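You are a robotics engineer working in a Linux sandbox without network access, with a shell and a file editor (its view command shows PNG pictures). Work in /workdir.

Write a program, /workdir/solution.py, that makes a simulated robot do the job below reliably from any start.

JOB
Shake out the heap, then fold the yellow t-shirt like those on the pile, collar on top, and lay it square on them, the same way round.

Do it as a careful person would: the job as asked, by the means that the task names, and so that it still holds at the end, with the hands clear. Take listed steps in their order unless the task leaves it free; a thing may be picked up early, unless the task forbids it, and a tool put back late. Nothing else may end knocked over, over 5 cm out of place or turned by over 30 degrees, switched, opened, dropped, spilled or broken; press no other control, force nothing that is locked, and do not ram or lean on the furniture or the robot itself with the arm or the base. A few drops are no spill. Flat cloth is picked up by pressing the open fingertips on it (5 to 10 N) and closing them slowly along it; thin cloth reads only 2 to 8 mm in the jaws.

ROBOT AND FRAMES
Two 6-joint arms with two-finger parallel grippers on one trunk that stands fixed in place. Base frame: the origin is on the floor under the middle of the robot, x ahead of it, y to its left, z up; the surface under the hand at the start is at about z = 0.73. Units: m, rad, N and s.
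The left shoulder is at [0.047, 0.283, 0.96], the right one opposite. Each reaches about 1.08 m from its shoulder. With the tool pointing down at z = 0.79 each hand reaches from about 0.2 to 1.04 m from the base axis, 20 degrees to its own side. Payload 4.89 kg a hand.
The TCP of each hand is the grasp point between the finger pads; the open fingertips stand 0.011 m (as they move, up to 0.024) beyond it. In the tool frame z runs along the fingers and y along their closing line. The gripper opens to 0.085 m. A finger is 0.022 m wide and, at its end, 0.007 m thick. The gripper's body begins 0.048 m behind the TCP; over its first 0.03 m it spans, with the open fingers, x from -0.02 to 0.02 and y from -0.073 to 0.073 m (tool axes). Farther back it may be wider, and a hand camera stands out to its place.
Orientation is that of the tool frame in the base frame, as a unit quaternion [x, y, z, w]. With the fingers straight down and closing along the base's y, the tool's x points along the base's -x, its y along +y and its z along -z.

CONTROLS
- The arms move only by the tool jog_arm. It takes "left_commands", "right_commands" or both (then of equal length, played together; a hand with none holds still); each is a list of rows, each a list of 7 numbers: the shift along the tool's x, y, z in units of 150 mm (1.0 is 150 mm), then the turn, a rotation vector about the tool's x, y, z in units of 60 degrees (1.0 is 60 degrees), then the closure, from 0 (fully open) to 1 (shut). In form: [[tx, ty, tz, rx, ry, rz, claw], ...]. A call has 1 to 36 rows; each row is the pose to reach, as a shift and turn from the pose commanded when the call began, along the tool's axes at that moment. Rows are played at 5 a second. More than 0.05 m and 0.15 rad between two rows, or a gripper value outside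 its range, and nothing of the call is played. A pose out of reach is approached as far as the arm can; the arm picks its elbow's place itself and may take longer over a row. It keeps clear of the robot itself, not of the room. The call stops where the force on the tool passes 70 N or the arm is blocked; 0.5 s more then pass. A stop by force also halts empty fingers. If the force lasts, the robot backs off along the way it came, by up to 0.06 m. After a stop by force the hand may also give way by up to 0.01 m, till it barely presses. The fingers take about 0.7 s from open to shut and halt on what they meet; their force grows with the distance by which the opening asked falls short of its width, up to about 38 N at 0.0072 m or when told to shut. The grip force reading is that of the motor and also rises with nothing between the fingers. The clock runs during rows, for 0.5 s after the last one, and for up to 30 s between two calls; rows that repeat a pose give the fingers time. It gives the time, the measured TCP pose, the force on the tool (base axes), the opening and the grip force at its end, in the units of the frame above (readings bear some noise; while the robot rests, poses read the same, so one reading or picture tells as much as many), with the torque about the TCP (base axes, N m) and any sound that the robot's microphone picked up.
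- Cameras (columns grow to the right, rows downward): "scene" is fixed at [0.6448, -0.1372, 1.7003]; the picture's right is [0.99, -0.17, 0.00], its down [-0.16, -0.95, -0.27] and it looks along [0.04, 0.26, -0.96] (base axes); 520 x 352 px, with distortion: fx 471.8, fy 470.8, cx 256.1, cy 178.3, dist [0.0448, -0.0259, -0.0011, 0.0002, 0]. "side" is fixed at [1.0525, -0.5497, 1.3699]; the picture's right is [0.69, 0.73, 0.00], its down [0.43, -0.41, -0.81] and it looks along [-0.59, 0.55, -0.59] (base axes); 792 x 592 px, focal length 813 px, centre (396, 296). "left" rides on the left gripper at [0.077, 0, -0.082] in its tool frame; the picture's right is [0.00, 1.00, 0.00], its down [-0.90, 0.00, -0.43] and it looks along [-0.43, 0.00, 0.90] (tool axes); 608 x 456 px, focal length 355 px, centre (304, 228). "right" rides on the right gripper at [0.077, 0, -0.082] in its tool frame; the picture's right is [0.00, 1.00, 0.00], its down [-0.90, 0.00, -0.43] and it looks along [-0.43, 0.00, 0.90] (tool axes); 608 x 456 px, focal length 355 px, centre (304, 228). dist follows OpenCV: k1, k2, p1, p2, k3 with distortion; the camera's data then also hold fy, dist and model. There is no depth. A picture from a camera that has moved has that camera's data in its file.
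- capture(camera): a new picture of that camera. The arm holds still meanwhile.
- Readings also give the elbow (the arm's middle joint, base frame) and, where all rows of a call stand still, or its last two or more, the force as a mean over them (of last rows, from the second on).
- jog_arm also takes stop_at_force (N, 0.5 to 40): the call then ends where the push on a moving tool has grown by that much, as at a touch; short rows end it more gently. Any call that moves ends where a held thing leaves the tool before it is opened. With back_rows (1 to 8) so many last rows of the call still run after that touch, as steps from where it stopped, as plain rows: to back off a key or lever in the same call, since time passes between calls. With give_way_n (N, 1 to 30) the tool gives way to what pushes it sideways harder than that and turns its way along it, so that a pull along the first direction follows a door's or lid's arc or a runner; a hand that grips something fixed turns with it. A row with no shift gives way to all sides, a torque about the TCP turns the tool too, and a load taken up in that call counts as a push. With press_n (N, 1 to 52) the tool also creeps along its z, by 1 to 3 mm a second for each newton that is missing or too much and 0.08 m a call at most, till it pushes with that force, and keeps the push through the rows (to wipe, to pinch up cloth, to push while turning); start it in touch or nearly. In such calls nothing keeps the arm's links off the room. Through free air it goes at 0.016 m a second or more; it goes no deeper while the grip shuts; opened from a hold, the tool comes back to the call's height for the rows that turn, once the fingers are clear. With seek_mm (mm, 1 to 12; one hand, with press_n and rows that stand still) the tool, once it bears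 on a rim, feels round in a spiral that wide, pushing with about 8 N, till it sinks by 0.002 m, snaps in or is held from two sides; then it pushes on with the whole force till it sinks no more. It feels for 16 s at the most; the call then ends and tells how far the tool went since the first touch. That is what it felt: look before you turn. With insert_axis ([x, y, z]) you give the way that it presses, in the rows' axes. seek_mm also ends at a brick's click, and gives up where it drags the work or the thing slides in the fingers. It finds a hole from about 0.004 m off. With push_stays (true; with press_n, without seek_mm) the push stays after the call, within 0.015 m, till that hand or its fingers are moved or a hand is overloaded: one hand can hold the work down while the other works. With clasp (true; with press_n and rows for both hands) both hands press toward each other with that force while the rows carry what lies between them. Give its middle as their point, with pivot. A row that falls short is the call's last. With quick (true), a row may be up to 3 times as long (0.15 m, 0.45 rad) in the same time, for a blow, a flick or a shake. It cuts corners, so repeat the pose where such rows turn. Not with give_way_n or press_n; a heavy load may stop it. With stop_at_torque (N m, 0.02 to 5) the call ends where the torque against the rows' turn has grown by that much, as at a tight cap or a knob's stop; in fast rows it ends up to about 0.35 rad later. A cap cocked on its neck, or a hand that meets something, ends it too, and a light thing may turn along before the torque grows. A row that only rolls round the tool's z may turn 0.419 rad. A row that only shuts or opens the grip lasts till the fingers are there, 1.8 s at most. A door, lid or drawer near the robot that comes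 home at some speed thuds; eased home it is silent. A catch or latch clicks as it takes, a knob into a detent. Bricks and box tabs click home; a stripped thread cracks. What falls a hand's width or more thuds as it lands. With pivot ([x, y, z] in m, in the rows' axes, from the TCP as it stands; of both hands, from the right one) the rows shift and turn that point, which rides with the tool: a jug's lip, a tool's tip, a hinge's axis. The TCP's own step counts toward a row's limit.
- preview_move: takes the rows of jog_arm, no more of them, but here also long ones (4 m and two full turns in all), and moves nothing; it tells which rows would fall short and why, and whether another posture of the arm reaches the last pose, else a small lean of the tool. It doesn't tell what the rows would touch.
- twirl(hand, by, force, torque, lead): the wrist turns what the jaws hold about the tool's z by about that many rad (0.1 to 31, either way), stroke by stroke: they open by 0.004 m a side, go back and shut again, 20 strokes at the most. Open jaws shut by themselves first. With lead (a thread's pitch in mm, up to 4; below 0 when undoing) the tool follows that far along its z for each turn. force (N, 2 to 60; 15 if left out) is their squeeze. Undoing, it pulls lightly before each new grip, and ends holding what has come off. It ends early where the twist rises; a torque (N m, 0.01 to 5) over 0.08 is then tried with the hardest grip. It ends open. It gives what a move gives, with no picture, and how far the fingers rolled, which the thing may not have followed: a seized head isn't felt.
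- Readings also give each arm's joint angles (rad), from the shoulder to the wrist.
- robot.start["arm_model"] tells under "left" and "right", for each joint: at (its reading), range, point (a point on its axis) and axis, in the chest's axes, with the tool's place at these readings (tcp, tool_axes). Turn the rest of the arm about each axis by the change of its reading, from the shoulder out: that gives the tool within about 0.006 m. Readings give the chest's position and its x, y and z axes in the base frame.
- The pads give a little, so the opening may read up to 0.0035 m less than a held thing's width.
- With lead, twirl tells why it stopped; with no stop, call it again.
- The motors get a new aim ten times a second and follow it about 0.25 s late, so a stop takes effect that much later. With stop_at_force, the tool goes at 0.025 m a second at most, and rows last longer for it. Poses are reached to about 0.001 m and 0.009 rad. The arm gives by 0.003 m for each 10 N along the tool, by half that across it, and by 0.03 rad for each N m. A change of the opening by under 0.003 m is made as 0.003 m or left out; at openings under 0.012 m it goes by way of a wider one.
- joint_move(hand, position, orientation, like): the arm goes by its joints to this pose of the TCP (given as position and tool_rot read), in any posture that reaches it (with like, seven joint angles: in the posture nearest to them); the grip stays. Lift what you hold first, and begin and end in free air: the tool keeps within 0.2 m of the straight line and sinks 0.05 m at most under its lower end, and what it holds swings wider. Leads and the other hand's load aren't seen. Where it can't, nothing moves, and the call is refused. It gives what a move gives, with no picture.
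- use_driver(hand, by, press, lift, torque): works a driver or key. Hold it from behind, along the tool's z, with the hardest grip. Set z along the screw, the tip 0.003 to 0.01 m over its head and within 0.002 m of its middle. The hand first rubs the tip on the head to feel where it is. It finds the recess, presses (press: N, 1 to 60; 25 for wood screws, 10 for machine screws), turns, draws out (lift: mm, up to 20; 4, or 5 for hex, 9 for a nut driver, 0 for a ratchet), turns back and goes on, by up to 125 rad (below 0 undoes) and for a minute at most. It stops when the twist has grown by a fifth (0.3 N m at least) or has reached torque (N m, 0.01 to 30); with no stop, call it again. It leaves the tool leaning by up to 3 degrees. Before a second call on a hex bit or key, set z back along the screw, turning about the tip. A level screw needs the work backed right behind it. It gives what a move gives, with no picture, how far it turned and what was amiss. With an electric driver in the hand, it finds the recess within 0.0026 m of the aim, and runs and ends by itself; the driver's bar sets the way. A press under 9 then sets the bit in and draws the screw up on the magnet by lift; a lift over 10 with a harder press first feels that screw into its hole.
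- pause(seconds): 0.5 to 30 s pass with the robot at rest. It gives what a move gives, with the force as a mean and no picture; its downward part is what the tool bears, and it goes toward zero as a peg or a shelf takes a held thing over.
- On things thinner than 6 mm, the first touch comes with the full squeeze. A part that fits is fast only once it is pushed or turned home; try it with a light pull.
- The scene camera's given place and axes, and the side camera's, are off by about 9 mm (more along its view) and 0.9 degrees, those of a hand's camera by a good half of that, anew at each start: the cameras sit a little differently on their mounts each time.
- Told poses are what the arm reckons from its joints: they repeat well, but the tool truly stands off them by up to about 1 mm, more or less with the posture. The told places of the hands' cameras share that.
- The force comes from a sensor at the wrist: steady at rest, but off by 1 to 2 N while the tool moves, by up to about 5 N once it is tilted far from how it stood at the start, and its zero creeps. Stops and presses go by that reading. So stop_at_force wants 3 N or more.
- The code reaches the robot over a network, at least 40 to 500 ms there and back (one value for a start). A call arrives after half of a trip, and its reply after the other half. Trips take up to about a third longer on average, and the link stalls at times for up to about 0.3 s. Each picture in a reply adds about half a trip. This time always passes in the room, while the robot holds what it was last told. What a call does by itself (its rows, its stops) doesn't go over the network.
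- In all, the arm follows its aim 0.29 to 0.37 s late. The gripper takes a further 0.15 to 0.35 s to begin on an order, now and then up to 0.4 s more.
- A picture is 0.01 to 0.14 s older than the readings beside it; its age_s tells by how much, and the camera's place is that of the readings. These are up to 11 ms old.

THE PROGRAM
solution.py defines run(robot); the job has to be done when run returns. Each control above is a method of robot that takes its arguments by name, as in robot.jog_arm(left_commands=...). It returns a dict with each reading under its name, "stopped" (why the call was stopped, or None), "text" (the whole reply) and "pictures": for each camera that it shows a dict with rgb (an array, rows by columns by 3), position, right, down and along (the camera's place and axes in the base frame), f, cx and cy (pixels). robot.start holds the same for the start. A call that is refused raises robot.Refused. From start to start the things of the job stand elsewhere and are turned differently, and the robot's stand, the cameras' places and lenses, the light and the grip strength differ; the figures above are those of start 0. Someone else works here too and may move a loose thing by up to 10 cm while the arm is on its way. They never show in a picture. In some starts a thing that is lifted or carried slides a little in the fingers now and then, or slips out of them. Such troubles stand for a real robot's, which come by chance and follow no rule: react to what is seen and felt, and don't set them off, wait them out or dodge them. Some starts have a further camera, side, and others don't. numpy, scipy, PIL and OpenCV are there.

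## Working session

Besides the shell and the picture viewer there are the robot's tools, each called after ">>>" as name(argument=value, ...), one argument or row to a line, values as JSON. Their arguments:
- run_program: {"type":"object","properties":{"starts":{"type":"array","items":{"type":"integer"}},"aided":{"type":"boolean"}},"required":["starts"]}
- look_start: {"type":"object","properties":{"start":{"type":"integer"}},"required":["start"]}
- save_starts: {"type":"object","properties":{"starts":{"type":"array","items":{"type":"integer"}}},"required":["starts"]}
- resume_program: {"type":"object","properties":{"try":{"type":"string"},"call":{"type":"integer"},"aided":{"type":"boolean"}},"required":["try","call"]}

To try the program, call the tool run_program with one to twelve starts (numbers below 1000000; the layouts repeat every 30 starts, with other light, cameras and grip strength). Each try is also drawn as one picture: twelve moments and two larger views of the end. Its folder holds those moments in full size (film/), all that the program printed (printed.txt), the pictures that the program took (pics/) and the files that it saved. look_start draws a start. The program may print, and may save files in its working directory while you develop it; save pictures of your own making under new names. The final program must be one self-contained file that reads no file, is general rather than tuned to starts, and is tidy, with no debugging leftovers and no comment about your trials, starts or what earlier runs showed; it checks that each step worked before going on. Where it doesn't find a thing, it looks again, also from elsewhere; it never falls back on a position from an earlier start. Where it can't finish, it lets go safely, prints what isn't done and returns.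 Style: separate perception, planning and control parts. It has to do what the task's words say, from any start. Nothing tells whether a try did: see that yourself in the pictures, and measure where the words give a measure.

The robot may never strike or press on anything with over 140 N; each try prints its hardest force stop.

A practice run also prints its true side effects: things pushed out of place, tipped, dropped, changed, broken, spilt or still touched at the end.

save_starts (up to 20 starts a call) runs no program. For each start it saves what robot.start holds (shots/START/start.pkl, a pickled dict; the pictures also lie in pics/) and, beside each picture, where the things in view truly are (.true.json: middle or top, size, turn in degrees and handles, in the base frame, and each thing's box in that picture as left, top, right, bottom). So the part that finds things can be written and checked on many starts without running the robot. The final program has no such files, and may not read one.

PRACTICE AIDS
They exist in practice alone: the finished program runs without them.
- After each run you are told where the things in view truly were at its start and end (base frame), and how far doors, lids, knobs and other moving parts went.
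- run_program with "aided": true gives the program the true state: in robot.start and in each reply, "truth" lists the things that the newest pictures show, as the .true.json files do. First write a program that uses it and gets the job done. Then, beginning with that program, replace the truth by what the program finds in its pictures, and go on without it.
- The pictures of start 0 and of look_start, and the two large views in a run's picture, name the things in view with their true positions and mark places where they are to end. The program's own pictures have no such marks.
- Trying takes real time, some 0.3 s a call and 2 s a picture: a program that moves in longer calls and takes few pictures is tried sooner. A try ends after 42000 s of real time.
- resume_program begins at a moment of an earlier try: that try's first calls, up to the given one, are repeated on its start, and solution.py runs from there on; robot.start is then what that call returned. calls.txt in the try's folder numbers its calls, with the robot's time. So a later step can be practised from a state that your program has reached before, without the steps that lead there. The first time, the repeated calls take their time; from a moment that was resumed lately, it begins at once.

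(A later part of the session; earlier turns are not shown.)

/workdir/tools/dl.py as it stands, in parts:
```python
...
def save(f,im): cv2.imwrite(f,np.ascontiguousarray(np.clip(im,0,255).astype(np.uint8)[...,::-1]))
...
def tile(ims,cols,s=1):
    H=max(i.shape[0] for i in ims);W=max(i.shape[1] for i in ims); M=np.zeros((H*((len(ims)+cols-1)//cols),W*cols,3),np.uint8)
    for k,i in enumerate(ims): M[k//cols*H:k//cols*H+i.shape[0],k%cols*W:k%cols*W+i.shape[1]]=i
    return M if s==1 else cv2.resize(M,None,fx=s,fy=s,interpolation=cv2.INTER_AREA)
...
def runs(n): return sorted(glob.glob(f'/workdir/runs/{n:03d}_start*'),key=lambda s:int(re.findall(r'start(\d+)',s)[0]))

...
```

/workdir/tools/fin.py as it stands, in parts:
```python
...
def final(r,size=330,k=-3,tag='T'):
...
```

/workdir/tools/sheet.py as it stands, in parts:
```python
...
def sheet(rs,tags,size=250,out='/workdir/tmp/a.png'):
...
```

```bash
cd /workdir; cat src/d_plan.py src/x_fold.py
```

```text
# ---------------------------------------------------------------- planning: the cloth's ways

HOVER = 0.075
SHIRT_LENGTH = 0.4


class Layout:
    """Where on the table the shirt is laid, so that it lies clear and both arms reach it."""

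    def __init__(self, table, pile):
        near, left = table[:, 0].min(), table[:, 1].max()
        clear = pile.corners(0.025)[:, 1].max()
        self.line = vec(max(near + 0.08, 0.42), min(left - 0.27, max(0.0, clear + 0.26)))
        angle, pull, x, y = (grid.ravel() for grid in np.meshgrid(
            np.radians([90, 85, 80, 75, 70]), [0.0, 0.08, 0.12], near + np.arange(0.23, 0.5, 0.01),
            left - np.arange(0.03, 0.3, 0.01)))

        def places(*points):
            down, out, pulled = np.array(points).T[..., None]
            out = out - pulled * pull
            return np.stack([x - down * np.cos(angle) + out * np.sin(angle),
                             y - down * np.sin(angle) - out * np.cos(angle)], -1)

        lying = places((0, -0.16, 0), (0.3, -0.22, 0), (0.38, -0.1, 0), (0.3, 0.22, 0), (0.41, 0.07, 0),
                       (-0.02, -0.09, 1), (0.38, -0.09, 1))
        for_left = length(places((0, 0.15, 1), (0.37, -0.08, 1), (0.33, -0.15, 0), (0, -0.15, 0)) - vec(0.06, 0.42))
        for_right = length(places((0, 0.12, 0), (-0.03, 0.08, 1), (0.3, 0.21, 1), (0.3, -0.21, 1)) - vec(0.06, -0.42))
        spans = np.concatenate([for_left, for_right])
        room = np.minimum(np.minimum(lying[..., 0] - near, left - lying[..., 1]), lying[..., 1] - clear).min(0)
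        stretch = np.maximum(spans - 0.84, 0) + np.maximum(0.36 - spans, 0)
        price = (10 * np.maximum(0.025 - room, 0) + np.maximum(0.05 - room, 0) + 20 * (stretch ** 2).sum(0)
                 + 0.1 * spans.max(0) + 0.9 * pull - 0.02 * angle)
        best = price.argmin()
        self.foot, self.angle, self.pull = vec(x[best], y[best]), angle[best], pull[best]


def raised(row, rise):
    return row + rise * np.eye(8)[H]


def pinch(xy, closing, gap, height=0.0, pitch=0.0, roll=0.0, hover=HOVER):
    """Down onto the cloth with open fingers, which then shut along the direction `closing`."""
    down = pose(xy, height, heading(closing) - math.pi / 2, pitch, roll, gap)
    return [raised(down, rise) for rise in (hover, 0.022, 0.006, 0.0, 0.0)] + [down + np.eye(8)[SHUT]]


def release(last, back=0.03):
    """Opens the fingers and draws them off the cloth along their own line."""
    opened = last * (1 - np.eye(8)[SHUT])
    drawn = opened.copy()
    drawn[:YAW] -= back * frames(last)[1][:, 2]
    return [opened, drawn, raised(drawn, 0.06)]


def stroke_out(last, height):
    """Opens the fingers and strokes the edge that they held flat."""
    outward = direction(last[YAW] + math.pi / 2)
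    stroke = [pose(last[:H] + far * outward, height, last[YAW], last[PITCH], 0.3 * last[ROLL], last[GAP])
              for far in (0.012, 0.05)]
    return [last * (1 - np.eye(8)[SHUT]), *stroke, raised(stroke[-1], 0.08)]


def taut(middle, angle, half, height, pitch, rolls=(0.0, 0.0), gap=0.03):
    """Two hands that face each other with the cloth between them, their fingers closing along `angle`."""
    across = left_of(direction(angle))
    return [pose(middle + sign * half * across, height, angle - sign * math.pi / 2, pitch, sign * roll, gap, True)
            for sign, roll in zip((1, -1), rolls)]


def carried(first, second, stages):
    """The two hands' ways from their pinches through these stages to the release."""
    ways = [first + [stage[0] for stage in stages], second + [stage[1] for stage in stages]]
    return [way + release(way[-1]) for way in ways]


def shake_ways(ends, line):
    """Takes the heap by two ends, lifts and stretches it, and lays it with the held line at `line`."""
    grips = [pinch(tip + 0.022 * inward, left_of(inward), 0.042, -0.0005, 0.25, hover=0.17) for tip, inward in ends]
    middle = (ends[0][0] + ends[1][0]) / 2
    angle = heading(ends[0][0] - ends[1][0]) - math.pi / 2
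    half = 0.188
    stages = [taut(middle, angle, 0.11, 0.05, 0.3), taut(middle, angle / 2, 0.15, 0.18, 0.45),
              taut(line + vec(0.3, 0), 0, half, 0.37, 0.7),
              taut(line + vec(0.33, 0), 0, half, 0.29, 0.7), taut(line + vec(0.03, 0), 0, half, 0.03, 0.6),
              taut(line, 0, half, 0.012, 0.6)]
    return carried(*grips, stages)


def spread_ways(hem, foot, angle, drop=0.39):
    """Hangs the shirt up by its hem's corners and lays it down with the hem at `foot`, facing `angle`."""
    across = unit(hem[0] - hem[1])
    inward, half = left_of(across), length(hem[0] - hem[1]) / 2 - 0.011
    grips = [pinch(corner + 0.028 * inward - sign * 0.011 * across, -sign * inward, 0.04, -0.0005, 0.3)
             for corner, sign in zip(hem, (1, -1))]
    start, middle, ahead = heading(-inward), hem.mean(0), direction(angle)
    angle = start + wrap(angle - start)
    line, rolls = foot - 0.025 * ahead, vec(-0.8, 0.3)
    stages = [taut(middle + 0.04 * inward, start, half, 0.04, 0.3), taut(middle + 0.12 * inward, start, half, 0.2, 0.4),
              taut((middle + 0.25 * inward + line - drop * ahead) / 2, start + 0.35 * (angle - start), half, drop + 0.03, 0.4, rolls / 3),
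              taut(line - (drop - 0.02) * ahead, angle, half, drop + 0.04, 0.4, rolls),
              taut(line - (drop - 0.01) * ahead, angle, half, drop - 0.01, 0.4, rolls),
              taut(line - 0.04 * ahead, angle, half, 0.04, 0.4), taut(line, angle, half, 0.006, 0.3)]
    return carried(*grips, stages)


def fold_way(grip, toward, flap, gap, press, land, tilt, arch, pitch, points, skew=0.0, pull=0.0, stroke=None):
    """Pinches the cloth at `grip`, draws it back by `pull`, and lays a flap of this depth over."""
    way = pinch(grip, direction(heading(toward) + skew), gap, press, pitch)
    yaw, start = way[0][YAW], grip - pull * toward
    if pull:
        way += [pose(xy, 0.012, yaw, pitch, 0, gap, True) for xy in (grip - 0.01 * toward, start)]
    for part in np.arange(1, points + 1) / points:
        angle = math.pi * part
        way.append(pose(start + toward * flap * (1 - math.cos(angle)), arch * flap * math.sin(angle) + land * part,
                        yaw - 2 * skew * part, pitch, -tilt * part ** 1.5, 0.022, True))
    return way + (stroke_out(way[-1], stroke) if stroke else release(way[-1]))


def side_fold_ways(shirt, blob, sign, half_width, pull, var):
    """Lays one side of the shirt, with its sleeve, onto its back."""
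    toward, inset, gap = -sign * shirt.across, var["inset"], 0.03
    rim = shirt.local(blob.rim) * vec(1, sign)
    corner = np.percentile(rim[abs(rim[:, 1] - shirt.width / 2 + 0.025) < 0.015, 0], 3) + 0.016
    outward = direction(math.pi / 2 - var["alpha"])
    reach = rim @ outward
    sleeve = rim[reach > reach.max() - 0.004].mean(0)[0] - 0.018 * outward[0]
    ways = []
    for along, press, land, facing in ((max(corner, 0.01 - shirt.length / 2), -0.001, 0.008, 1), (sleeve, 0.0, 0.012, -1)):
        out = extent(shirt, blob, along, sign, 0.008) - inset
        stroke = var["wipe"] and (0.006 if facing > 0 else 0.012 + 0.003 * sign)
        ways.append(fold_way(shirt.at(along, sign * out), toward, out - half_width - gap / 2, gap, press, land, 0.7, 0.65,
                             0.2 * facing * sign, 6, pull=pull, stroke=stroke))
    return ways


def cross_fold_ways(strip, blob, size, var):
    """Lays the collar's end of the strip over the hem's, so that the collar's part gets this length."""
    rim, skew, gap = strip.local(blob.rim), var["skew"], var["xgap"]
    crease = np.percentile(rim[:, 0], 98) - size
    ways = []
    for sign in (1, -1):
        across = sign * (strip.width / 2 - 0.018 - 0.006 * skew)
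        along = np.median(rim[(abs(rim[:, 1] - across) < 0.008) & (rim[:, 0] > 0), 0]) - var["xinset"]
        ways.append(fold_way(strip.at(along, across), -strip.axis, along - crease - gap / 2 * math.cos(skew), gap, 0.0,
                             0.012, 0.7, var["xarch"], -0.3 * sign, 8, sign * skew, stroke=var["xwipe"]))
    return ways


def trailer_track(start, first, goal, last, tongue=0.19, points=60):
    """Places and trailing directions of a grip that tows a flat thing from one pose into another."""
    begin, end = start + tongue * first, goal + tongue * last
    reach = 0.38 * length(end - begin)
    knots = np.array([begin, begin - reach * first, end + reach * last, end])
    t = np.linspace(0, 1, points)[:, None]
    places = np.hstack([(1 - t) ** 3, 3 * t * (1 - t) ** 2, 3 * t ** 2 * (1 - t), t ** 3]) @ knots
    trails = unit(-np.hstack([(1 - t) ** 2, 2 * t * (1 - t), t ** 2]) @ np.diff(knots, axis=0))
    return places - tongue * trails, trails


def stack_way(packet, pile, var):
    """Tows the folded shirt by a corner of its crease over the table and up onto the pile."""
    size, gap, lateral = vec(packet.length, packet.width), var["tgap"], var["lateral"]
    spot = -size / 2 + var["tinset"] * unit(vec(1, 1))
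    first, last = (unit(box.centre - box.at(*spot)) for box in (packet, pile))
    start = packet.at(*spot)
    places, trails = trailer_track(start, first, pile.at(*spot) + (0.004 if lateral else gap / 2 - 0.004) * last, last)
    to_go = np.concatenate([np.cumsum(length(np.diff(places, axis=0))[::-1])[::-1], [0]])
    from_pile = (abs(pile.local(places)) - vec(pile.length, pile.width) / 2).max(1)
    high = pile.height + 0.006 + var["lift"]
    heights = np.interp(np.minimum.accumulate(from_pile), (0.03, 0.15), (high, 0.03))
    heights = np.minimum(heights, pile.height + 0.012 + 0.6 * to_go)
    leans = np.interp(to_go, (0, 0.08, to_go[0] - 0.08, to_go[0]), (var["tend"], 0.6, 0.6, 0))
    way = pinch(start, left_of(first) if lateral else first, gap, var["tpress"])
    for i in np.searchsorted(-to_go, -np.linspace(to_go[0] - 0.015, 0, math.ceil(to_go[0] / 0.03))):
        yaw = heading(trails[i]) - (0 if lateral else math.pi / 2)
        way.append(pose(places[i], heights[i], yaw, leans[i] * lateral, leans[i] * (not lateral), 0.035, True))
    return [way + release(way[-1], 0.045)]

PILE_VIEWS = ((0.45, -1.3, -0.05, 0.25, 0.0), (0.3, -0.3, 0.5, 0.35, 0.3), (0.3, 0.3, -0.4, 0.2, -0.3), (0.47, 1.57, -0.05, 0.35, 0.25))

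class Job:
    def __init__(self, robot):
        self.robot, self.hands, self.mount = robot, Hands(robot), np.zeros(6)

    def view_from(self, goal, y=None):
        self.hands.travel({"right": goal, "left": parked("left", goal[Y] if y is None else y)})
        return View(self.hands.picture(), self.mount)

    def look(self, xy, size, height=0.004, yaws=(0.0, 1.57)):
        view = self.view_from(plan_look(xy, size / 0.76, yaws), xy[1])
        return view, common_blob([view], xy, height, 0.36)

    def handle(self, ways, sides=SIDES, at_top=None, step=0.035, watch=False):
        hands = self.hands
        price, plan = plan_hands(ways, hands.now, sides)
        log("price", price)
        hands.travel({s: w[0] for s, w in plan.items()})
        way = plan["right"]
        shut = np.flatnonzero(way[:, SHUT])
        cut = lambda a, b: {s: w[a:b] for s, w in plan.items()}
        hands.play(cut(1, shut[0] + 1))
        empty = [s for s in plan if hands.opening(s) < 0.0008]
        if empty:
            log("EMPTY", empty)
            hands.play({s: [raised(plan[s][shut[0] - 1], 0.012), raised(plan[s][shut[0] - 1], -0.0015), raised(plan[s][shut[0] - 1], -0.0015), raised(plan[s][shut[0]], -0.0015)] for s in empty})
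        at = shut[0] + 1
        if at_top:
            top = int(np.argmax(way[:, H] > way[:, H].max() - 1e-6)) + 1
            hands.play(cut(at, top))
            at_top()
            at = top
        if watch:
            log_shot(self.robot, "right")
            hands.play(cut(at, shut[-1] + 1), step)
            log_shot(self.robot, "right")
            at = shut[-1] + 1
        hands.play(cut(at, None), step)

    def run(self, var):
        hands = self.hands
        log_tag("survey")
        views = [self.view_from(pose((0.48, -0.6), 0.5, 0, -0.05), 0.1)]
        xy = max(yellow_blobs(views[0], Chart((0.7, -0.4), 0.75, 0.004), 0.04), key=lambda b: b.fill).centre
        for distance, yaw, pitch, up, aside in PILE_VIEWS:
            views.append(self.view_from(plan_look(xy, distance, (yaw,), pitch, up, aside), 0.1))
        cal = views[1:] + views[:1]
        self.mount, height, worst = calibrate(cal, xy, 0.04)
        pile = pile_top(cal, xy, height)
        log("pile", pile.centre, heading(pile.axis), pile.length, pile.width, height, worst, self.mount)
        views.append(self.view_from(pose((0.5, -0.08), 0.5, 0, -0.05), 0.1))
        table = table_top([views[0], views[-1]], pile)
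        heap = max((b for b in yellow_blobs(views[-1], Chart((0.7, -0.1), 0.6, 0.004), 0.02) if length(b.centre - pile.centre) > 0.2), key=lambda b: b.area).centre
        log_tag("heap")
        two = [self.view_from(plan_look(heap, 0.42, (0.4,), -0.15, 0.25, aside), heap[1]) for aside in (0.2, -0.1)]
        blob = common_blob(two, heap, 0.004)
        layout = DEV["layout"] = Layout(table, pile)
        log("table", table[:, 0].min(), table[:, 1].max(), layout.line, layout.foot, layout.angle, layout.pull)
        ends = sorted(farthest_ends(blob), key=lambda e: -e[0][1])
        line, foot, angle = layout.line, layout.foot, layout.angle

        def shake():
            top = dict(hands.now)
            hands.play({s: [raised(top[s], dz) for dz in (-0.06, 0.03, -0.06, 0.03, 0, 0)] for s in SIDES}, 0.14, quick=True)

        log_tag("S1")
        self.handle(shake_ways(ends, line), at_top=shake, step=0.04)
        view, blob = self.look(line + vec(0.14, 0), 0.42, yaws=(0.0,))
        hem = find_hem(blob, vec(1, 0))
        log("hem", hem)
        log_tag("S2")
        self.handle(spread_ways(hem, foot, angle), step=0.04)
        view, blob = self.look(foot - 0.2 * direction(angle), 0.5)
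        shirt = spread_shirt(blob, find_hem(blob, direction(angle)))
        log("shirt", shirt.centre, heading(shirt.axis), shirt.length, shirt.width, blob.area)
        log_tag("F1")
        half = pile.width / 2 - 0.009
        self.handle(side_fold_ways(shirt, blob, -1, half, layout.pull, var))
        old = blob.rim[shirt.local(blob.rim)[:, 1] > 0.0][::4] - layout.pull * shirt.across
        shirt.centre = shirt.at(0, -layout.pull)
        view, blob = self.look(shirt.at(0, 0.05), 0.42)
        shirt = follow(shirt, old, blob)
        log("shirt", shirt.centre, heading(shirt.axis), [round(extent(shirt, blob, u, -1), 3) for u in (-0.18, -0.1, 0, 0.1, 0.15)])
        log_tag("F2")
        self.handle(side_fold_ways(shirt, blob, 1, half, 0.0, var))
        view, blob = self.look(shirt.centre, 0.36, 0.008, (0.0,))
        strip = straight_sides(blob.rim, shirt.axis)
        log("strip", strip.centre, heading(strip.axis), strip.length, strip.width, blob.fill)
        log_tag("X")
        self.handle(cross_fold_ways(strip, blob, pile.length + 0.018, var), step=0.04, watch=True)
        view, blob = self.look(strip.at(-0.13), 0.33, 0.012)
        packet = straight_sides(blob.rim, -strip.axis)
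        log("packet", packet.centre, heading(packet.axis), packet.length, packet.width, blob.fill)
        log_tag("T")
        self.handle(stack_way(packet, pile, var), ("right",), step=0.035, watch=True)
        view, blob = self.look(pile.centre, 0.36, height + 0.01)
        self.view_from(plan_look(pile.centre, 0.4, (0.0,), 0.45))
        self.view_from(plan_look(pile.centre, 0.35, (-1.57,), 0.5))

FD = dict(inset=0.010, alpha=0.15, wipe=0)
FW = dict(inset=0.010, alpha=0.15, wipe=1)
FE = dict(inset=0.014, alpha=0.7, wipe=0)
FF = dict(inset=0.018, alpha=0.15, wipe=1)
XA = dict(skew=0.0, xinset=0.024, xgap=0.035, xarch=0.6, xwipe=0)
XW = dict(XA, xwipe=0.008)
XS = dict(XA, skew=0.4)
XT = dict(XA, skew=0.4, xinset=0.02, xgap=0.028, xwipe=0.008, xarch=0.75)
TA = dict(tinset=0.026, tgap=0.05, lateral=0, tpress=0.003, tend=0.6)
TU = dict(TA, tend=0.1)
TL = dict(tinset=0.018, tgap=0.06, lateral=1, tpress=0.002, tend=0.5)
VARS = {
    0: dict(**FD, **XA, **TA, lift=0.02),
    2: dict(**FW, **XW, **TU, lift=0.05),
    16: dict(**FE, **XS, **TL, lift=0.02),
    18: dict(**FF, **XT, **TA, lift=0.05),
    23: dict(**FD, **XW, **TL, lift=0.05),
    14: dict(**FW, **XA, **TA, lift=0.09),
    1: dict(**FE, **XT, **TU, lift=0.02),
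    4: dict(**FF, **XS, **TL, lift=0.09),
    6: dict(**FD, **XS, **TU, lift=0.09),
    9: dict(**FW, **XT, **TL, lift=0.005),
    11: dict(**FE, **XA, **TA, lift=0.05),
    19: dict(**FF, **XW, **TU, lift=0.005),
}

def run(robot):
    var = VARS[start_id(robot)]
    log("variant", var)
    Job(robot).run(var)
```

```bash
cd /workdir; cat tools/dl.py tools/sheet.py tools/fin.py tools/build.sh; cat tmp/t.py; cat tools/fake.py; ls runs; ls runs/013* | head -30
```

```text
import sys, json, glob, pickle, os, re
sys.path.insert(0,'/workdir/tools')
for m in sorted(glob.glob('/workdir/src/[a-e]*_*.py')): exec(open(m).read())
def log(*a): pass
def loadpic(f):
    p=json.load(open(f.replace('.png','.json')))
    for k in ('position','right','down','along','dist'):
        if k in p: p[k]=np.array(p[k],float)
    p['rgb']=cv2.imread(f)[...,::-1].copy()
    return p
def save(f,im): cv2.imwrite(f,np.ascontiguousarray(np.clip(im,0,255).astype(np.uint8)[...,::-1]))
def label(im,t,y=14):
    im=np.ascontiguousarray(np.clip(im,0,255).astype(np.uint8)); cv2.putText(im,t,(3,y),0,0.45,(255,0,0),1); return im
def tile(ims,cols,s=1):
    H=max(i.shape[0] for i in ims);W=max(i.shape[1] for i in ims); M=np.zeros((H*((len(ims)+cols-1)//cols),W*cols,3),np.uint8)
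    for k,i in enumerate(ims): M[k//cols*H:k//cols*H+i.shape[0],k%cols*W:k%cols*W+i.shape[1]]=i
    return M if s==1 else cv2.resize(M,None,fx=s,fy=s,interpolation=cv2.INTER_AREA)
def shots(run):
    files=sorted(f for f in glob.glob(f'{run}/pics/*.png') if not os.path.basename(f).startswith('000_'))
    L=[json.loads(l) for l in open(f'{run}/pics.jsonl')] if os.path.exists(f'{run}/pics.jsonl') else []
    for l,f in zip(L,files[-len(L):]): l['file']=f
    return L
def shirt(l): return ([t for t in l['truth'] or [] if t['name'].startswith('yellow')]+[None])[0]
def up(im): return np.ascontiguousarray(np.clip(im,0,255).astype(np.uint8)[::-1,::-1])
def px(ch,xy):
    c=2*ch.middle-ch.cell_of(np.asarray(xy,float)[...,:2]); return np.round(c[...,::-1]).astype(int)
def dot(im,ch,xy,col=(255,0,0),r=2): cv2.circle(im,tuple(int(v) for v in px(ch,xy)),r,col,-1)
def poly(im,ch,pts,col=(255,0,0),closed=True): cv2.polylines(im,[px(ch,pts).astype(np.int32)],closed,col,1)
def runs(n): return sorted(glob.glob(f'/workdir/runs/{n:03d}_start*'),key=lambda s:int(re.findall(r'start(\d+)',s)[0]))

def pic(l):
    p=loadpic(l['file'])
    if l.get('tcp'): p['tool']=(np.array(l['tcp']),Rotation.from_quat(l['rot']).as_matrix())
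    return p
exec(open('/workdir/tools/dl.py').read())
def mount_of(r):
    for l in open(r+'/log.txt'):
        if l.startswith('pile ') or l.startswith('mount '): return np.array(json.loads(l[l.rindex('['):]))
    return np.zeros(6)
def cut(l,m,half,size,h=0.006):
    v=View(pic(l),m); c=v.ground(vec(304,135),h); b=common_blob([v],c,h,0.36)
    c=c if b is None else (b.rim.min(0)+b.rim.max(0))/2
    ch=Chart(c,half,2*half/size); return up(v.flat(v.rgb,ch,h))[:size,:size]
def sheet(rs,tags,size=250,out='/workdir/tmp/a.png'):
    ims=[]
    for r in rs:
        L=shots(r); m=mount_of(r)
        for t,half in tags:
            k=0
            if isinstance(t,tuple): t,k=t
            l=[x for x in L if x['tag']==t and x['cam']=='right']
            ims.append(label(cut(l[k],m,half,size,0.055 if t.startswith('T') else 0.006),r.split('start')[1]+' '+t) if len(l)>(k if k>=0 else -k-1) else np.zeros((size,size,3),np.uint8))
    return ims
exec(open('/workdir/tools/sheet.py').read())
def pile_of(r):
    l=[l for l in open(r+'/log.txt') if l.startswith('pile ')][-1]
    c=json.loads(l[l.index('['):l.index(']')+1]); t=l[l.index(']')+1:].split()
    return Box(vec(*c),direction(float(t[0])),(float(t[1]),float(t[2])),float(t[3]))
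def final(r,size=330,k=-3,tag='T'):
    L=[x for x in shots(r) if x['tag']==tag and x['cam']=='right']
    if len(L)<abs(k): return np.zeros((size,size,3),np.uint8)
    P=pile_of(r); v=View(pic(L[k]),mount_of(r)); ch=Chart(P.centre,0.17,0.34/size,P.axis)
    im=up(v.flat(v.rgb,ch,0.058))[:size,:size].copy()
    B=Box(P.at(0.003),P.axis,(0.224,0.182))
    poly(im,ch,B.corners(),(255,0,0)); poly(im,ch,B.corners(0.025),(0,0,255))
    return label(im,r.split('start')[1]+' top %.3f'%shirt(L[k])['top_z'] if shirt(L[k]) else r.split('start')[1])
cd /workdir; cat src/a_geom.py src/dev.py src/b_see.py src/b_see2.py src/c_arm.py src/d_plan.py src/e_control.py "$@" > solution.py
import sys,os; sys.path.insert(0,'/workdir/tools'); from fake import *
os.chdir('/workdir/tmp'); exec(open('/workdir/solution.py').read()); exec(open('/workdir/tools/synth.py').read())
for i in VARS:
    open('log.txt','w'); VAR=VARS[i]
    f=Fake(i,picture=lambda s,c:scene(s,'right'))
    t0=time.time(); run(f); print(i,round(f.st['clock']),'%.0fs'%(time.time()-t0),[l.split()[1] for l in open('log.txt') if l.startswith('price')])
"""Kinematic stand-in for the robot, to catch crashes and reach problems before a slow run."""
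import sys, pickle, json, glob, copy, numpy as np, math, os
from scipy.spatial.transform import Rotation as Rot
class Refused(Exception): pass
class Fake:
    Refused=Refused
    def __init__(s,i,truth=None,picture=None):
        s.start=pickle.load(open(f'/workdir/shots/{i}/start.pkl','rb'))
        th={}
        for f in glob.glob(f'/workdir/shots/{i}/pics/*.true.json'):
            for t in json.load(open(f))['things']: th[t['name']+str(t['centre'][2])]=t
        gun=[x for x in th.values() if 'tape' in x['name']][0]['centre']; s.x0,s.y0=gun[0]-.35,gun[1]-.3
        if not any(k.startswith('folded') for k in th): th['f']=dict(name='folded',centre=[s.x0+.25,s.y0-.8,.769],yaw=-90)
        s.start['truth']=list(th.values()); s.st=copy.copy(s.start); s.truth=truth; s.picture=picture; s.n=0
    def jog_arm(s,left_commands=None,right_commands=None,quick=False,**kw):
        st=copy.copy(s.st)
        if left_commands and right_commands: assert len(left_commands)==len(right_commands)
        for side,rows in (('left',left_commands),('right',right_commands)):
            if not rows: continue
            assert 1<=len(rows)<=36
            p0=np.array(st[side+'_position']);R0=Rot.from_quat(st[side+'_tool_rot']).as_matrix();pp,RR=p0,R0
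            for r in rows:
                p=p0+R0@np.array(r[:3])*0.15;R=R0@Rot.from_rotvec(np.array(r[3:6])*math.pi/3).as_matrix()
                k=3 if quick else 1
                if np.linalg.norm(p-pp)>0.05*k+1e-6 or Rot.from_matrix(RR.T@R).magnitude()>0.15*k+1e-6 or not 0<=r[6]<=1: raise Refused('step %.3f %.3f'%(np.linalg.norm(p-pp),Rot.from_matrix(RR.T@R).magnitude()))
                pp,RR=p,R
            st[side+'_position']=pp.tolist();st[side+'_tool_rot']=Rot.from_matrix(RR).as_quat().tolist();st[side+'_opening']=max(0.004,0.085*(1-r[6]));n=len(rows)
        st['clock']+=n*0.2+0.7; st['text']=''; st['stopped']=None; s.st=st; s.n+=1
        return st
    def capture(s,camera):
        st=copy.copy(s.st); s.n+=1
        if s.truth: st['truth']=s.truth(s)
        if s.picture: st['pictures']={camera:s.picture(s,camera)}
        return st
002_start1
004_start0
005_start0
006_start14
006_start24
006_start28
006_start8
007_start13
007_start14
007_start15
007_start20
007_start23
007_start24
007_start25
007_start27
007_start28
007_start29
007_start7
007_start8
008_start0
008_start1
008_start10
008_start11
008_start2
008_start3
008_start4
008_start5
008_start6
008_start7
008_start8
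008_start9
009_start0
009_start10
009_start11
009_start13
009_start16
009_start18
009_start2
009_start23
009_start4
009_start6
009_start7
009_start9
010_start13
010_start14
010_start15
010_start20
010_start23
010_start24
010_start25
010_start27
010_start28
010_start3
010_start7
010_start8
011_start27
012_start13
013_start0
013_start1
013_start11
013_start14
013_start16
013_start18
013_start19
013_start2
013_start23
013_start4
013_start6
013_start9
runs/013_start0:
calls.txt
film
film.png
log.txt
pics
pics.jsonl
printed.txt
solution.py

runs/013_start1:
calls.txt
film
film.png
log.txt
pics
pics.jsonl
printed.txt
solution.py

runs/013_start11:
calls.txt
film
film.png
log.txt
pics
pics.jsonl
printed.txt
solution.py
```

```bash
cd /workdir; cat tmp/fit.py tmp/feas.py; cat tools/synth.py | head -60
```

```text
exec(open('/workdir/tools/fin.py').read())
import ast
def box_of(r,name):
    l=[l for l in open(r+'/log.txt') if l.startswith(name+' ')][-1]
    c=json.loads(l[l.index('['):l.index(']')+1]); t=l[l.index(']')+1:].split()
    return Box(vec(*c),direction(float(t[0])),(float(t[1]),float(t[2])))
obs={0:0,1:-5,2:-23,4:-1,6:-10,9:4,11:-7,14:-8,16:-13,18:-12,19:0,23:-22}
ims=[]
for r in runs(13):
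    s=int(r.split('start')[1]); var=ast.literal_eval(open(r+'/log.txt').readline()[8:])
    P=pile_of(r); K=box_of(r,'packet'); w=np.array(stack_way(K,P,var)[0])[5:-3]
    pts=np.concatenate([np.linspace(a,b,10,endpoint=False) for a,b in zip(w[:-1,:2],w[1:,:2])])
    d0=unit(K.centre-pts[0]); off=wrap(heading(d0)-heading(K.axis)); out=[]
    for L in (0.08,0.12,0.15,0.19,0.25):
        a=pts[0]+L*d0
        for p in pts: a=p+L*unit(a-p)
        out.append(round(math.degrees(wrap(heading(a-pts[-1])-off-heading(P.axis)))))
    print(s,obs[s],out,var['lift'],var['lateral'],round(math.degrees(heading(P.axis))))
    ch=Chart((0.7,-0.45),0.6,0.0035); im=np.full((343,343,3),255,np.uint8)
    poly(im,ch,P.corners()); poly(im,ch,K.corners(),(0,150,0)); poly(im,ch,w[:,:2],(0,0,255),False); ims.append(label(im,'%d: %d'%(s,obs[s])))
save('/workdir/tmp/a.png',tile(ims,4))
exec(open('/workdir/tools/dl.py').read())
import time
def shape(pts,box):
    ch=Chart(box.centre,0.35); m=np.zeros(ch.points.shape[:2],np.uint8)
    cv2.fillPoly(m,[ch.cell_of(np.array([box.at(*p) for p in pts]))[:,::-1].round().astype(np.int32)],1); return Blob(m>0,ch)
half=[(-.2,.16),(.04,.16),(.04,.2),(.10,.215),(.17,.15),(.2,.06)]
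var=dict(alpha=0.15,inset=0.01,wipe=1,skew=0.0,xinset=0.024,xgap=0.035,xarch=0.6,xwipe=0.008,tinset=0.024,tgap=0.055,lateral=0,lift=0.04,tend=0.3,tpress=0.002)
now={s:parked(s) for s in SIDES}
def rep(name,ways,sides=SIDES):
    t=time.time()
    try:
        p,w=plan_hands(ways,now,sides); full={s:w.get(s,np.repeat([parked(s)],len(w['right']),0)) for s in SIDES}
        print('  %s %.1f m%.3f'%(name,p,leeway(full)),*['%s y%.1f>%.1f p%.1f(%.1f..%.1f)'%(s[0],x[0,YAW],x[-1,YAW],x[4,PITCH],x[:,PITCH].min(),x[:,PITCH].max()) for s,x in w.items()],'%.1fs'%(time.time()-t))
        plan_travel({'right':pose((0.65,0),0.4,0,-.15),'left':parked('left',0)},{s:x[0] for s,x in w.items()})
    except Trouble as e: print('  ',name,e)
CASES=((0.445,-0.015,(.856,-.179),.46,(.735,-.72),-.37),(0.4,-0.06,(.736,-.216),0.1,(.69,-.884),.25),(0.3,-0.065,(.70,-.226),.3,(.59,-.81),-.23),(0.2,0.235,(.6,.07),.3,(.49,-.5),.5),(0.345,0.385,(.76,.259),.2,(.65,-.4),-.5),(0.35,0.23,(.786,.111),.2,(.66,-.464),-.2),(0.395,0.085,(.79,-.098),.2,(.66,-.7),-.2))
for x0,y0,heap,th,pile,pa in CASES:
    P=Box(vec(*pile),direction(pa),(0.214,0.18),0.043)
    L=Layout(np.array([[x0,y0]]),P)
    print('table',x0,y0,L.line.round(2),L.foot.round(2),round(math.degrees(L.angle)),L.pull)
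    c=direction(1.73+th); heap=vec(*heap)
    ends=[(heap+0.125*c,-c),(heap-0.115*c,direction(1.24+th))]
    rep('shake',shake_ways(ends,L.line))
    hem=L.line+vec(.26,0)+np.array([[0,.16],[0,-.16]])
    a=L.angle; foot=L.foot
    rep('spread',spread_ways(hem,foot,a))
    S=Box(foot-0.2*direction(a),-direction(a),(0.4,0.32))
    for sg in (-1,1):
        B=shape(half+[(u,-v) for u,v in half[::-1]],S)
        rep('side%d'%sg,side_fold_ways(S,B,sg,0.08,L.pull*(sg<0),var))
        if sg<0: S=Box(S.at(0,-L.pull),S.axis,(0.4,0.32))
    T=Box(S.centre,S.axis,(0.39,0.18)); B=shape([(-.195,.09),(.17,.09),(.2,.06),(.2,-.06),(.17,-.09),(-.195,-.09)],T)
    for e in (0,0.4,0.78): rep('cross%.1f'%e,cross_fold_ways(T,B,0.225,{**var,'skew':e}))
    for k in (0,1): rep('stack%d'%k,stack_way(Box(T.at(-0.14),direction(a),(0.22,0.18)),P,{**var,'lateral':k}),('right',))
"""Draws flat polygons for the fake robot, by the job's current tag."""
def draw(s,camera,polys,pilebox):
    tcp=np.array(s.st[camera+'_position']); rot=Rotation.from_quat(s.st[camera+'_tool_rot']).as_matrix()
    p=dict(position=tcp+rot@vec(.077,0,-.082),right=rot@vec(0,1,0),down=rot@unit(vec(-.9,0,-.43)),along=rot@unit(vec(-.43,0,.9)),f=355,cx=304,cy=228,rgb=np.zeros((456,608,3),np.uint8))
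    v=View(p); im=p['rgb']; im[:]=(110,100,90)
    def fill(pts,h,col): cv2.fillPoly(im,[np.clip(v.pixels(np.array(pts,float),h)*16,-1e6,1e6).astype(np.int32)],col,cv2.LINE_AA,4)
    fill([(s.x0,s.y0),(s.x0+.85,s.y0),(s.x0+.85,-1.3),(s.x0,-1.3)],0,(120,140,130))
    P=pilebox; fill(P.corners(),.045,(200,170,45)); fill([P.at(a,b) for a,b in((.01,.04),(.01,-.04),(-.04,-.04),(-.04,.04))],.045,(60,110,70))
    fill([P.at(a,b) for a,b in((.085,.04),(.085,-.04),(.088,-.04),(.088,.04))],.045,(160,135,35))
    for q in polys: fill(q,0.004,(200,170,45))
    return p
def scene(s,camera):
    tag=DEV['tag']; P=Box(vec(s.x0+.26,s.y0-.77),direction(0.3),(.214,.18))
    half=[(-.2,.16),(.04,.16),(.04,.2),(.10,.215),(.17,.15),(.2,.06)]; m=lambda h:[(u,-v) for u,v in h[::-1]]
    L=DEV.get('layout')
    if tag in('survey','heap'): q=vec(s.x0+.38,s.y0-.16)+np.array([(-.04,.12),(.07,.07),(.09,-.07),(.0,-.125),(-.08,0)])
    elif tag=='S1': q=L.line+np.array([(0,.21),(.07,.16),(.26,.16),(.26,-.16),(.07,-.16),(0,-.21)])
    else:
        S=Box(L.foot-.2*direction(L.angle),-direction(L.angle),(.4,.32))
        if tag!='S2': S.centre=S.at(0,-L.pull)
        st=[(-.2,.09),(.17,.09),(.2,.06)]
        h={'S2':half+m(half),'F1':half+m(st),'F2':st+m(st),'X':[(u-.13,v) for u,v in((-.107,.09),(.107,.09),(.107,-.09),(-.107,-.09))],'T':[]}[tag]
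        q=[S.at(*p) for p in h]
    return draw(s,camera,[q] if len(q) else [],P)
```

```bash
cd /workdir; cat > tmp/v.py <<'E'
exec(open('/workdir/tools/fin.py').read())
rs=runs(13)
save('/workdir/tmp/a.png',tile([final(r) for r in rs],4))
ims=[]
for r in rs: ims+=sheet([r],[(('X',-1),.16)],330)
save('/workdir/tmp/b.png',tile(ims,4))
E
python3 tmp/v.py; tail -30 runs/013_start4/printed.txt; cat runs/013_start4/log.txt | cut -c1-260
```

```text
variant {'inset': 0.018, 'alpha': 0.15, 'wipe': 1, 'skew': 0.4, 'xinset': 0.024, 'xgap': 0.035, 'xarch': 0.6, 'xwipe': 0, 'tinset': 0.018, 'tgap': 0.06, 'lateral': 1, 'tpress': 0.002, 'tend': 0.5, 'lift': 0.09}
#1 t=2.7 survey 9 rows 6s l[0.5, 0.6, 0.28, -0.598, 0.101, -0.0] f[0.0, 0.0, 0.0] o0.0503 r[0.479, -0.599, 0.5, 0.004, -0.048, 0.006] f[0.0, 0.0, -0.0] o0.0852
#2 PIC 1 right survey 
#3 t=6.1 survey 10 rows 10s l[0.5, 0.6, 0.28, -0.6, 0.099, -0.001] f[0.0, -1.0, -0.0] o0.0503 r[0.611, -0.656, 0.348, -1.304, -0.05, 0.002] f[-0.0, 0.0, 1.0] o0.0852
#4 PIC 2 right survey 
#5 t=9.4 survey 9 rows 8s l[0.5, 0.599, 0.28, -0.6, 0.099, -0.001] f[0.0, -1.0, -0.0] o0.0503 r[0.535, -0.714, 0.187, -0.3, 0.5, 0.002] f[-0.0, 0.0, -2.0] o0.0852
#6 PIC 3 right survey 
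#7 t=12.8 survey 9 rows 11s l[0.5, 0.6, 0.28, -0.6, 0.099, -0.001] f[0.0, -0.0, -0.0] o0.0503 r[0.66, -0.547, 0.165, 0.299, -0.399, -0.001] f[-1.0, -0.0, 2.0] o0.0852
#8 PIC 4 right survey 
#9 t=16.6 survey 11 rows 11s l[0.5, 0.6, 0.28, -0.6, 0.099, -0.001] f[-0.0, 0.0, 0.0] o0.0503 r[0.718, -0.606, 0.36, 1.574, -0.052, -0.001] f[-0.0, -0.0, -1.0] o0.0852
#10 PIC 5 right survey 
seams [0.0468, 0.0284]
pile [0.6205, -0.6477] 0.3292 0.2124 0.1782 0.0428 0.1576 [0.0007, 0.0036, -0.0117, -0.0059, 0.0064, -0.0008]
#11 t=21.2 survey 14 rows 14s l[0.5, 0.6, 0.28, -0.6, 0.099, -0.001] f[0.0, -0.0, 1.0] o0.0503 r[0.5, -0.08, 0.499, -0.002, -0.048, -0.002] f[0.0, 0.0, 0.0] o0.0852
#12 PIC 6 right survey 
#13 t=24.3 heap 8 rows 11s l[0.5, 0.463, 0.28, -0.6, 0.098, 0.001] f[0.0, 0.0, 0.0] o0.0503 r[0.791, -0.101, 0.309, 0.397, -0.102, 0.002] f[-0.0, -0.0, 1.0] o0.0852
#14 PIC 7 right heap 
#15 t=26.3 heap 3 rows 7s l[0.5, 0.463, 0.28, -0.6, 0.099, -0.001] f[0.0, -0.0, 0.0] o0.0503 r[0.729, 0.003, 0.316, 0.397, -0.052, -0.004] f[0.0, -0.0, 0.0] o0.0852
#16 PIC 8 right heap 
table 0.395 0.14 [0.475, -0.13] [0.645, 0.08] 1.5708 0.0
price 0.6689
#17 t=30.7 S1 11 rows 17s l[0.683, 0.049, 0.169, -1.138, 0.3, 0.001] f[1.0, 0.0, 0.0] o0.0428 r[0.771, -0.134, 0.17, 1.483, 0.301, -0.001] f[1.0, 0.0, 1.0] o0.0420
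#18 t=38.3 S1 8 rows 843s l[0.683, 0.048, 0.002, -1.139, 0.308, 0.004] f[1.0, -1.0, 6.0] o0.0041 r[0.772, -0.134, 0.003, 1.481, 0.301, -0.001] f[-1.0, 0.0, 8.0] o0.0048
#19 t=42.1 S1 14 rows 521s l[0.775, 0.057, 0.369, -1.569, 0.603, 0.002] f[2.0, 1.0, -0.0] o0.0041 r[0.775, -0.319, 0.37, 1.574, 0.599, -0.003] f[1.0, 0.0, 1.0] o0.0048
#20 t=44.3 S1 6 rows 295s l[0.776, 0.058, 0.37, -1.569, 0.603, -0.0] f[3.0, 2.0, 0.0] o0.0041 r[0.775, -0.318, 0.37, 1.567, 0.598, -0.003] f[0.0, 0.0, 2.0] o0.0048
#21 t=49.7 S1 19 rows 556s l[0.475, 0.074, 0.097, -1.566, 0.6, 0.001] f[2.0, 2.0, 0.0] o0.0299 r[0.475, -0.335, 0.097, 1.565, 0.6, -0.004] f[0.0, 0.0, 2.0] o0.0296
#22 t=53.4 S1 14 rows 19s l[0.5, 0.37, 0.28, -0.602, 0.098, 0.001] f[0.0, 0.0, 1.0] o0.0500 r[0.612, -0.13, 0.443, -0.002, -0.148, -0.006] f[-0.0, 0.0, 0.0] o0.0852
#23 PIC 9 right S1 
hem [[0.7278, 0.0644], [0.7423, -0.2553]]
price 2.7056
#24 t=58.1 S2 12 rows 22s l[0.7, 0.052, 0.075, -1.524, 0.297, 0.0] f[0.0, 1.0, 1.0] o0.0399 r[0.714, -0.246, 0.074, -1.528, -0.3, 0.002] f[0.0, 0.0, 1.0] o0.0396
#25 t=65.5 S2 6 rows 563s l[0.701, 0.052, 0.003, -1.525, 0.298, -0.001] f[-0.0, 1.0, 9.0] o0.0036 r[0.716, -0.246, 0.003, -1.526, -0.301, 0.01] f[2.0, -0.0, 9.0] o0.0041
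#26 t=73.8 S2 36 rows 797s l[0.496, -0.179, 0.234, -0.002, 0.301, -0.459] f[3.0, 0.0, 1.0] o0.0032 r[0.794, -0.179, 0.234, 0.002, -0.146, 0.169] f[-0.0, -0.0, 2.0] o0.0036
#27 t=78.0 S2 14 rows 303s l[0.487, 0.055, 0.095, -0.004, 0.299, -0.001] f[1.0, -1.0, 0.0] o0.0299 r[0.803, 0.055, 0.094, 0.0, -0.004, -0.002] f[-0.0, -0.0, -0.0] o0.0296
#28 t=81.4 S2 12 rows 17s l[0.5, 0.38, 0.279, -0.6, 0.1, 0.002] f[0.0, -0.0, 0.0] o0.0500 r[0.603, -0.12, 0.547, 0.0, -0.098, 0.0] f[0.0, -0.0, 0.0] o0.0848
#29 PIC 10 right S2 
shirt [0.6473, -0.1337] -1.5671 0.4013 0.3148 0.1348
price 0.3384
#30 t=85.8 F1 13 rows 23s l[0.509, 0.052, 0.074, -1.568, -0.151, 0.002] f[-1.0, -0.0, 0.0] o0.0299 r[0.444, -0.22, 0.075, -1.568, 0.153, 0.005] f[-0.0, 0.0, -0.0] o0.0296
#31 t=89.8 F1 6 rows 390s l[0.511, 0.051, 0.002, -1.566, -0.15, 0.006] f[1.0, -0.0, 9.0] o0.0036 r[0.446, -0.219, 0.002, -1.567, 0.15, 0.011] f[2.0, 0.0, 7.0] o0.0036
#32 t=95.7 F1 22 rows 537s l[0.644, 0.052, 0.086, -1.57, -0.145, -0.21] f[-1.0, 0.0, 0.0] o0.0224 r[0.711, -0.219, 0.09, -1.568, 0.146, -0.212] f[-1.0, 0.0, 1.0] o0.0224
#33 t=100.0 F1 13 rows 21s l[0.5, 0.366, 0.28, -0.6, 0.097, -0.001] f[-0.0, -0.0, 0.0] o0.0512 r[0.694, -0.134, 0.444, -0.004, -0.144, -0.002] f[0.0, -0.0, 1.0] o0.0848
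#34 PIC 11 right F1 
shirt [0.6474, -0.1335] -1.5675 [0.067, 0.08, 0.088, 0.09, 0.091]
price 0.3385
#35 t=104.5 F2 13 rows 21s l[0.786, 0.057, 0.073, -1.568, -0.153, -0.005] f[-1.0, -0.0, 1.0] o0.0313 r[0.85, -0.219, 0.075, -1.568, 0.15, -0.0] f[-0.0, 0.0, -0.0] o0.0304
#36 t=111.7 F2 6 rows 437s l[0.786, 0.057, 0.003, -1.569, -0.146, 0.002] f[-1.0, -1.0, 8.0] o0.0024 r[0.849, -0.219, 0.005, -1.564, 0.149, 0.001] f[-2.0, -1.0, 8.0] o0.0041
#37 t=117.6 F2 22 rows 380s l[0.647, 0.057, 0.086, -1.571, -0.147, 0.212] f[-0.0, -1.0, -0.0] o0.0224 r[0.586, -0.22, 0.095, -1.569, 0.15, 0.214] f[-0.0, 0.0, -2.0] o0.0216
#38 t=121.9 F2 13 rows 12s l[0.5, 0.366, 0.28, -0.597, 0.097, -0.002] f[0.0, -1.0, 1.0] o0.0503 r[0.654, -0.134, 0.365, -0.004, -0.152, -0.0] f[-0.0, -0.0, 1.0] o0.0852
#39 PIC 12 right F2 
strip [0.6432, -0.1257] -1.5411 0.4214 0.1713 0.9037
price 5.1302
#40 t=127.7 X 17 rows 17s l[0.583, -0.307, 0.075, -0.37, 0.3, -0.001] f[0.0, -0.0, 1.0] o0.0343 r[0.714, -0.306, 0.075, 0.43, -0.302, 0.0] f[-0.0, -0.0, 1.0] o0.0352
#41 t=134.9 X 6 rows 484s r[0.714, -0.304, 0.004, 0.433, -0.294, 0.007] f[-3.0, 3.0, 13.0] o0.0088 l[0.584, -0.307, 0.004, -0.369, 0.303, -0.003] f[2.0, 0.0, 7.0] o0.0024
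#42 PIC 13 right X 
#43 t=139.8 X 17 rows 377s r[0.703, 0.064, 0.012, -0.369, 0.449, -0.7] f[-1.0, 0.0, -2.0] o0.0036 l[0.572, 0.058, 0.011, 0.427, 0.451, -0.699] f[3.0, -2.0, 1.0] o0.0020
#44 PIC 14 right X 
#45 t=142.9 X 5 rows 195s r[0.718, 0.077, 0.094, -0.371, 0.603, -0.697] f[-1.0, -0.0, -3.0] o0.0216 l[0.557, 0.071, 0.094, 0.432, 0.449, -0.701] f[3.0, -1.0, 0.0] o0.0219
#46 t=146.2 X 11 rows 70s l[0.5, 0.505, 0.28, -0.6, 0.101, -0.002] f[0.0, -0.0, 1.0] o0.0503 r[0.651, 0.004, 0.327, -0.004, -0.146, 0.002] f[-0.0, -1.0, 1.0] o0.0852
#47 PIC 15 right X 
packet [0.6477, -0.0094] 1.6523 0.2072 0.1864 0.9073
price 0.891
#48 t=149.1 T 7 rows 11s l[0.5, 0.504, 0.28, -0.598, 0.099, -0.001] f[1.0, -0.0, 0.0] o0.0503 r[0.736, -0.094, 0.077, -0.767, -0.152, 0.003] f[0.0, 0.0, 1.0] o0.0600
#49 t=152.3 T 6 rows 161s r[0.736, -0.094, 0.006, -0.767, -0.145, 0.002] f[-2.0, -1.0, 9.0] o0.0036
#50 PIC 16 right T 
#51 t=160.9 T 36 rows 722s r[0.562, -0.75, 0.055, -2.088, -0.602, -0.0] f[1.0, 0.0, -0.0] o0.0032
#52 PIC 17 right T 
#53 t=164.0 T 5 rows 183s r[0.551, -0.769, 0.155, -2.086, -0.6, -0.001] f[1.0, -1.0, -1.0] o0.0352
#54 t=168.4 T 17 rows 17s l[0.5, 0.3, 0.28, -0.598, 0.099, -0.001] f[-0.0, 1.0, 1.0] o0.0503 r[0.626, -0.648, 0.366, 0.004, -0.15, 0.0] f[-0.0, -1.0, 0.0] o0.0852
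#55 PIC 18 right T 
#56 t=170.8 T 5 rows 10s l[0.499, 0.3, 0.28, -0.598, 0.099, -0.001] f[-0.0, -0.0, 1.0] o0.0503 r[0.467, -0.648, 0.247, 0.002, 0.452, -0.002] f[0.0, -0.0, -2.0] o0.0852
#57 PIC 19 right T 
#58 t=174.9 T 13 rows 14s l[0.499, 0.3, 0.28, -0.598, 0.099, -0.001] f[-0.0, -0.0, 1.0] o0.0503 r[0.619, -0.517, 0.203, -1.573, 0.505, -0.001] f[-1.0, -0.0, -1.0] o0.0852
#59 PIC 20 right T 
```

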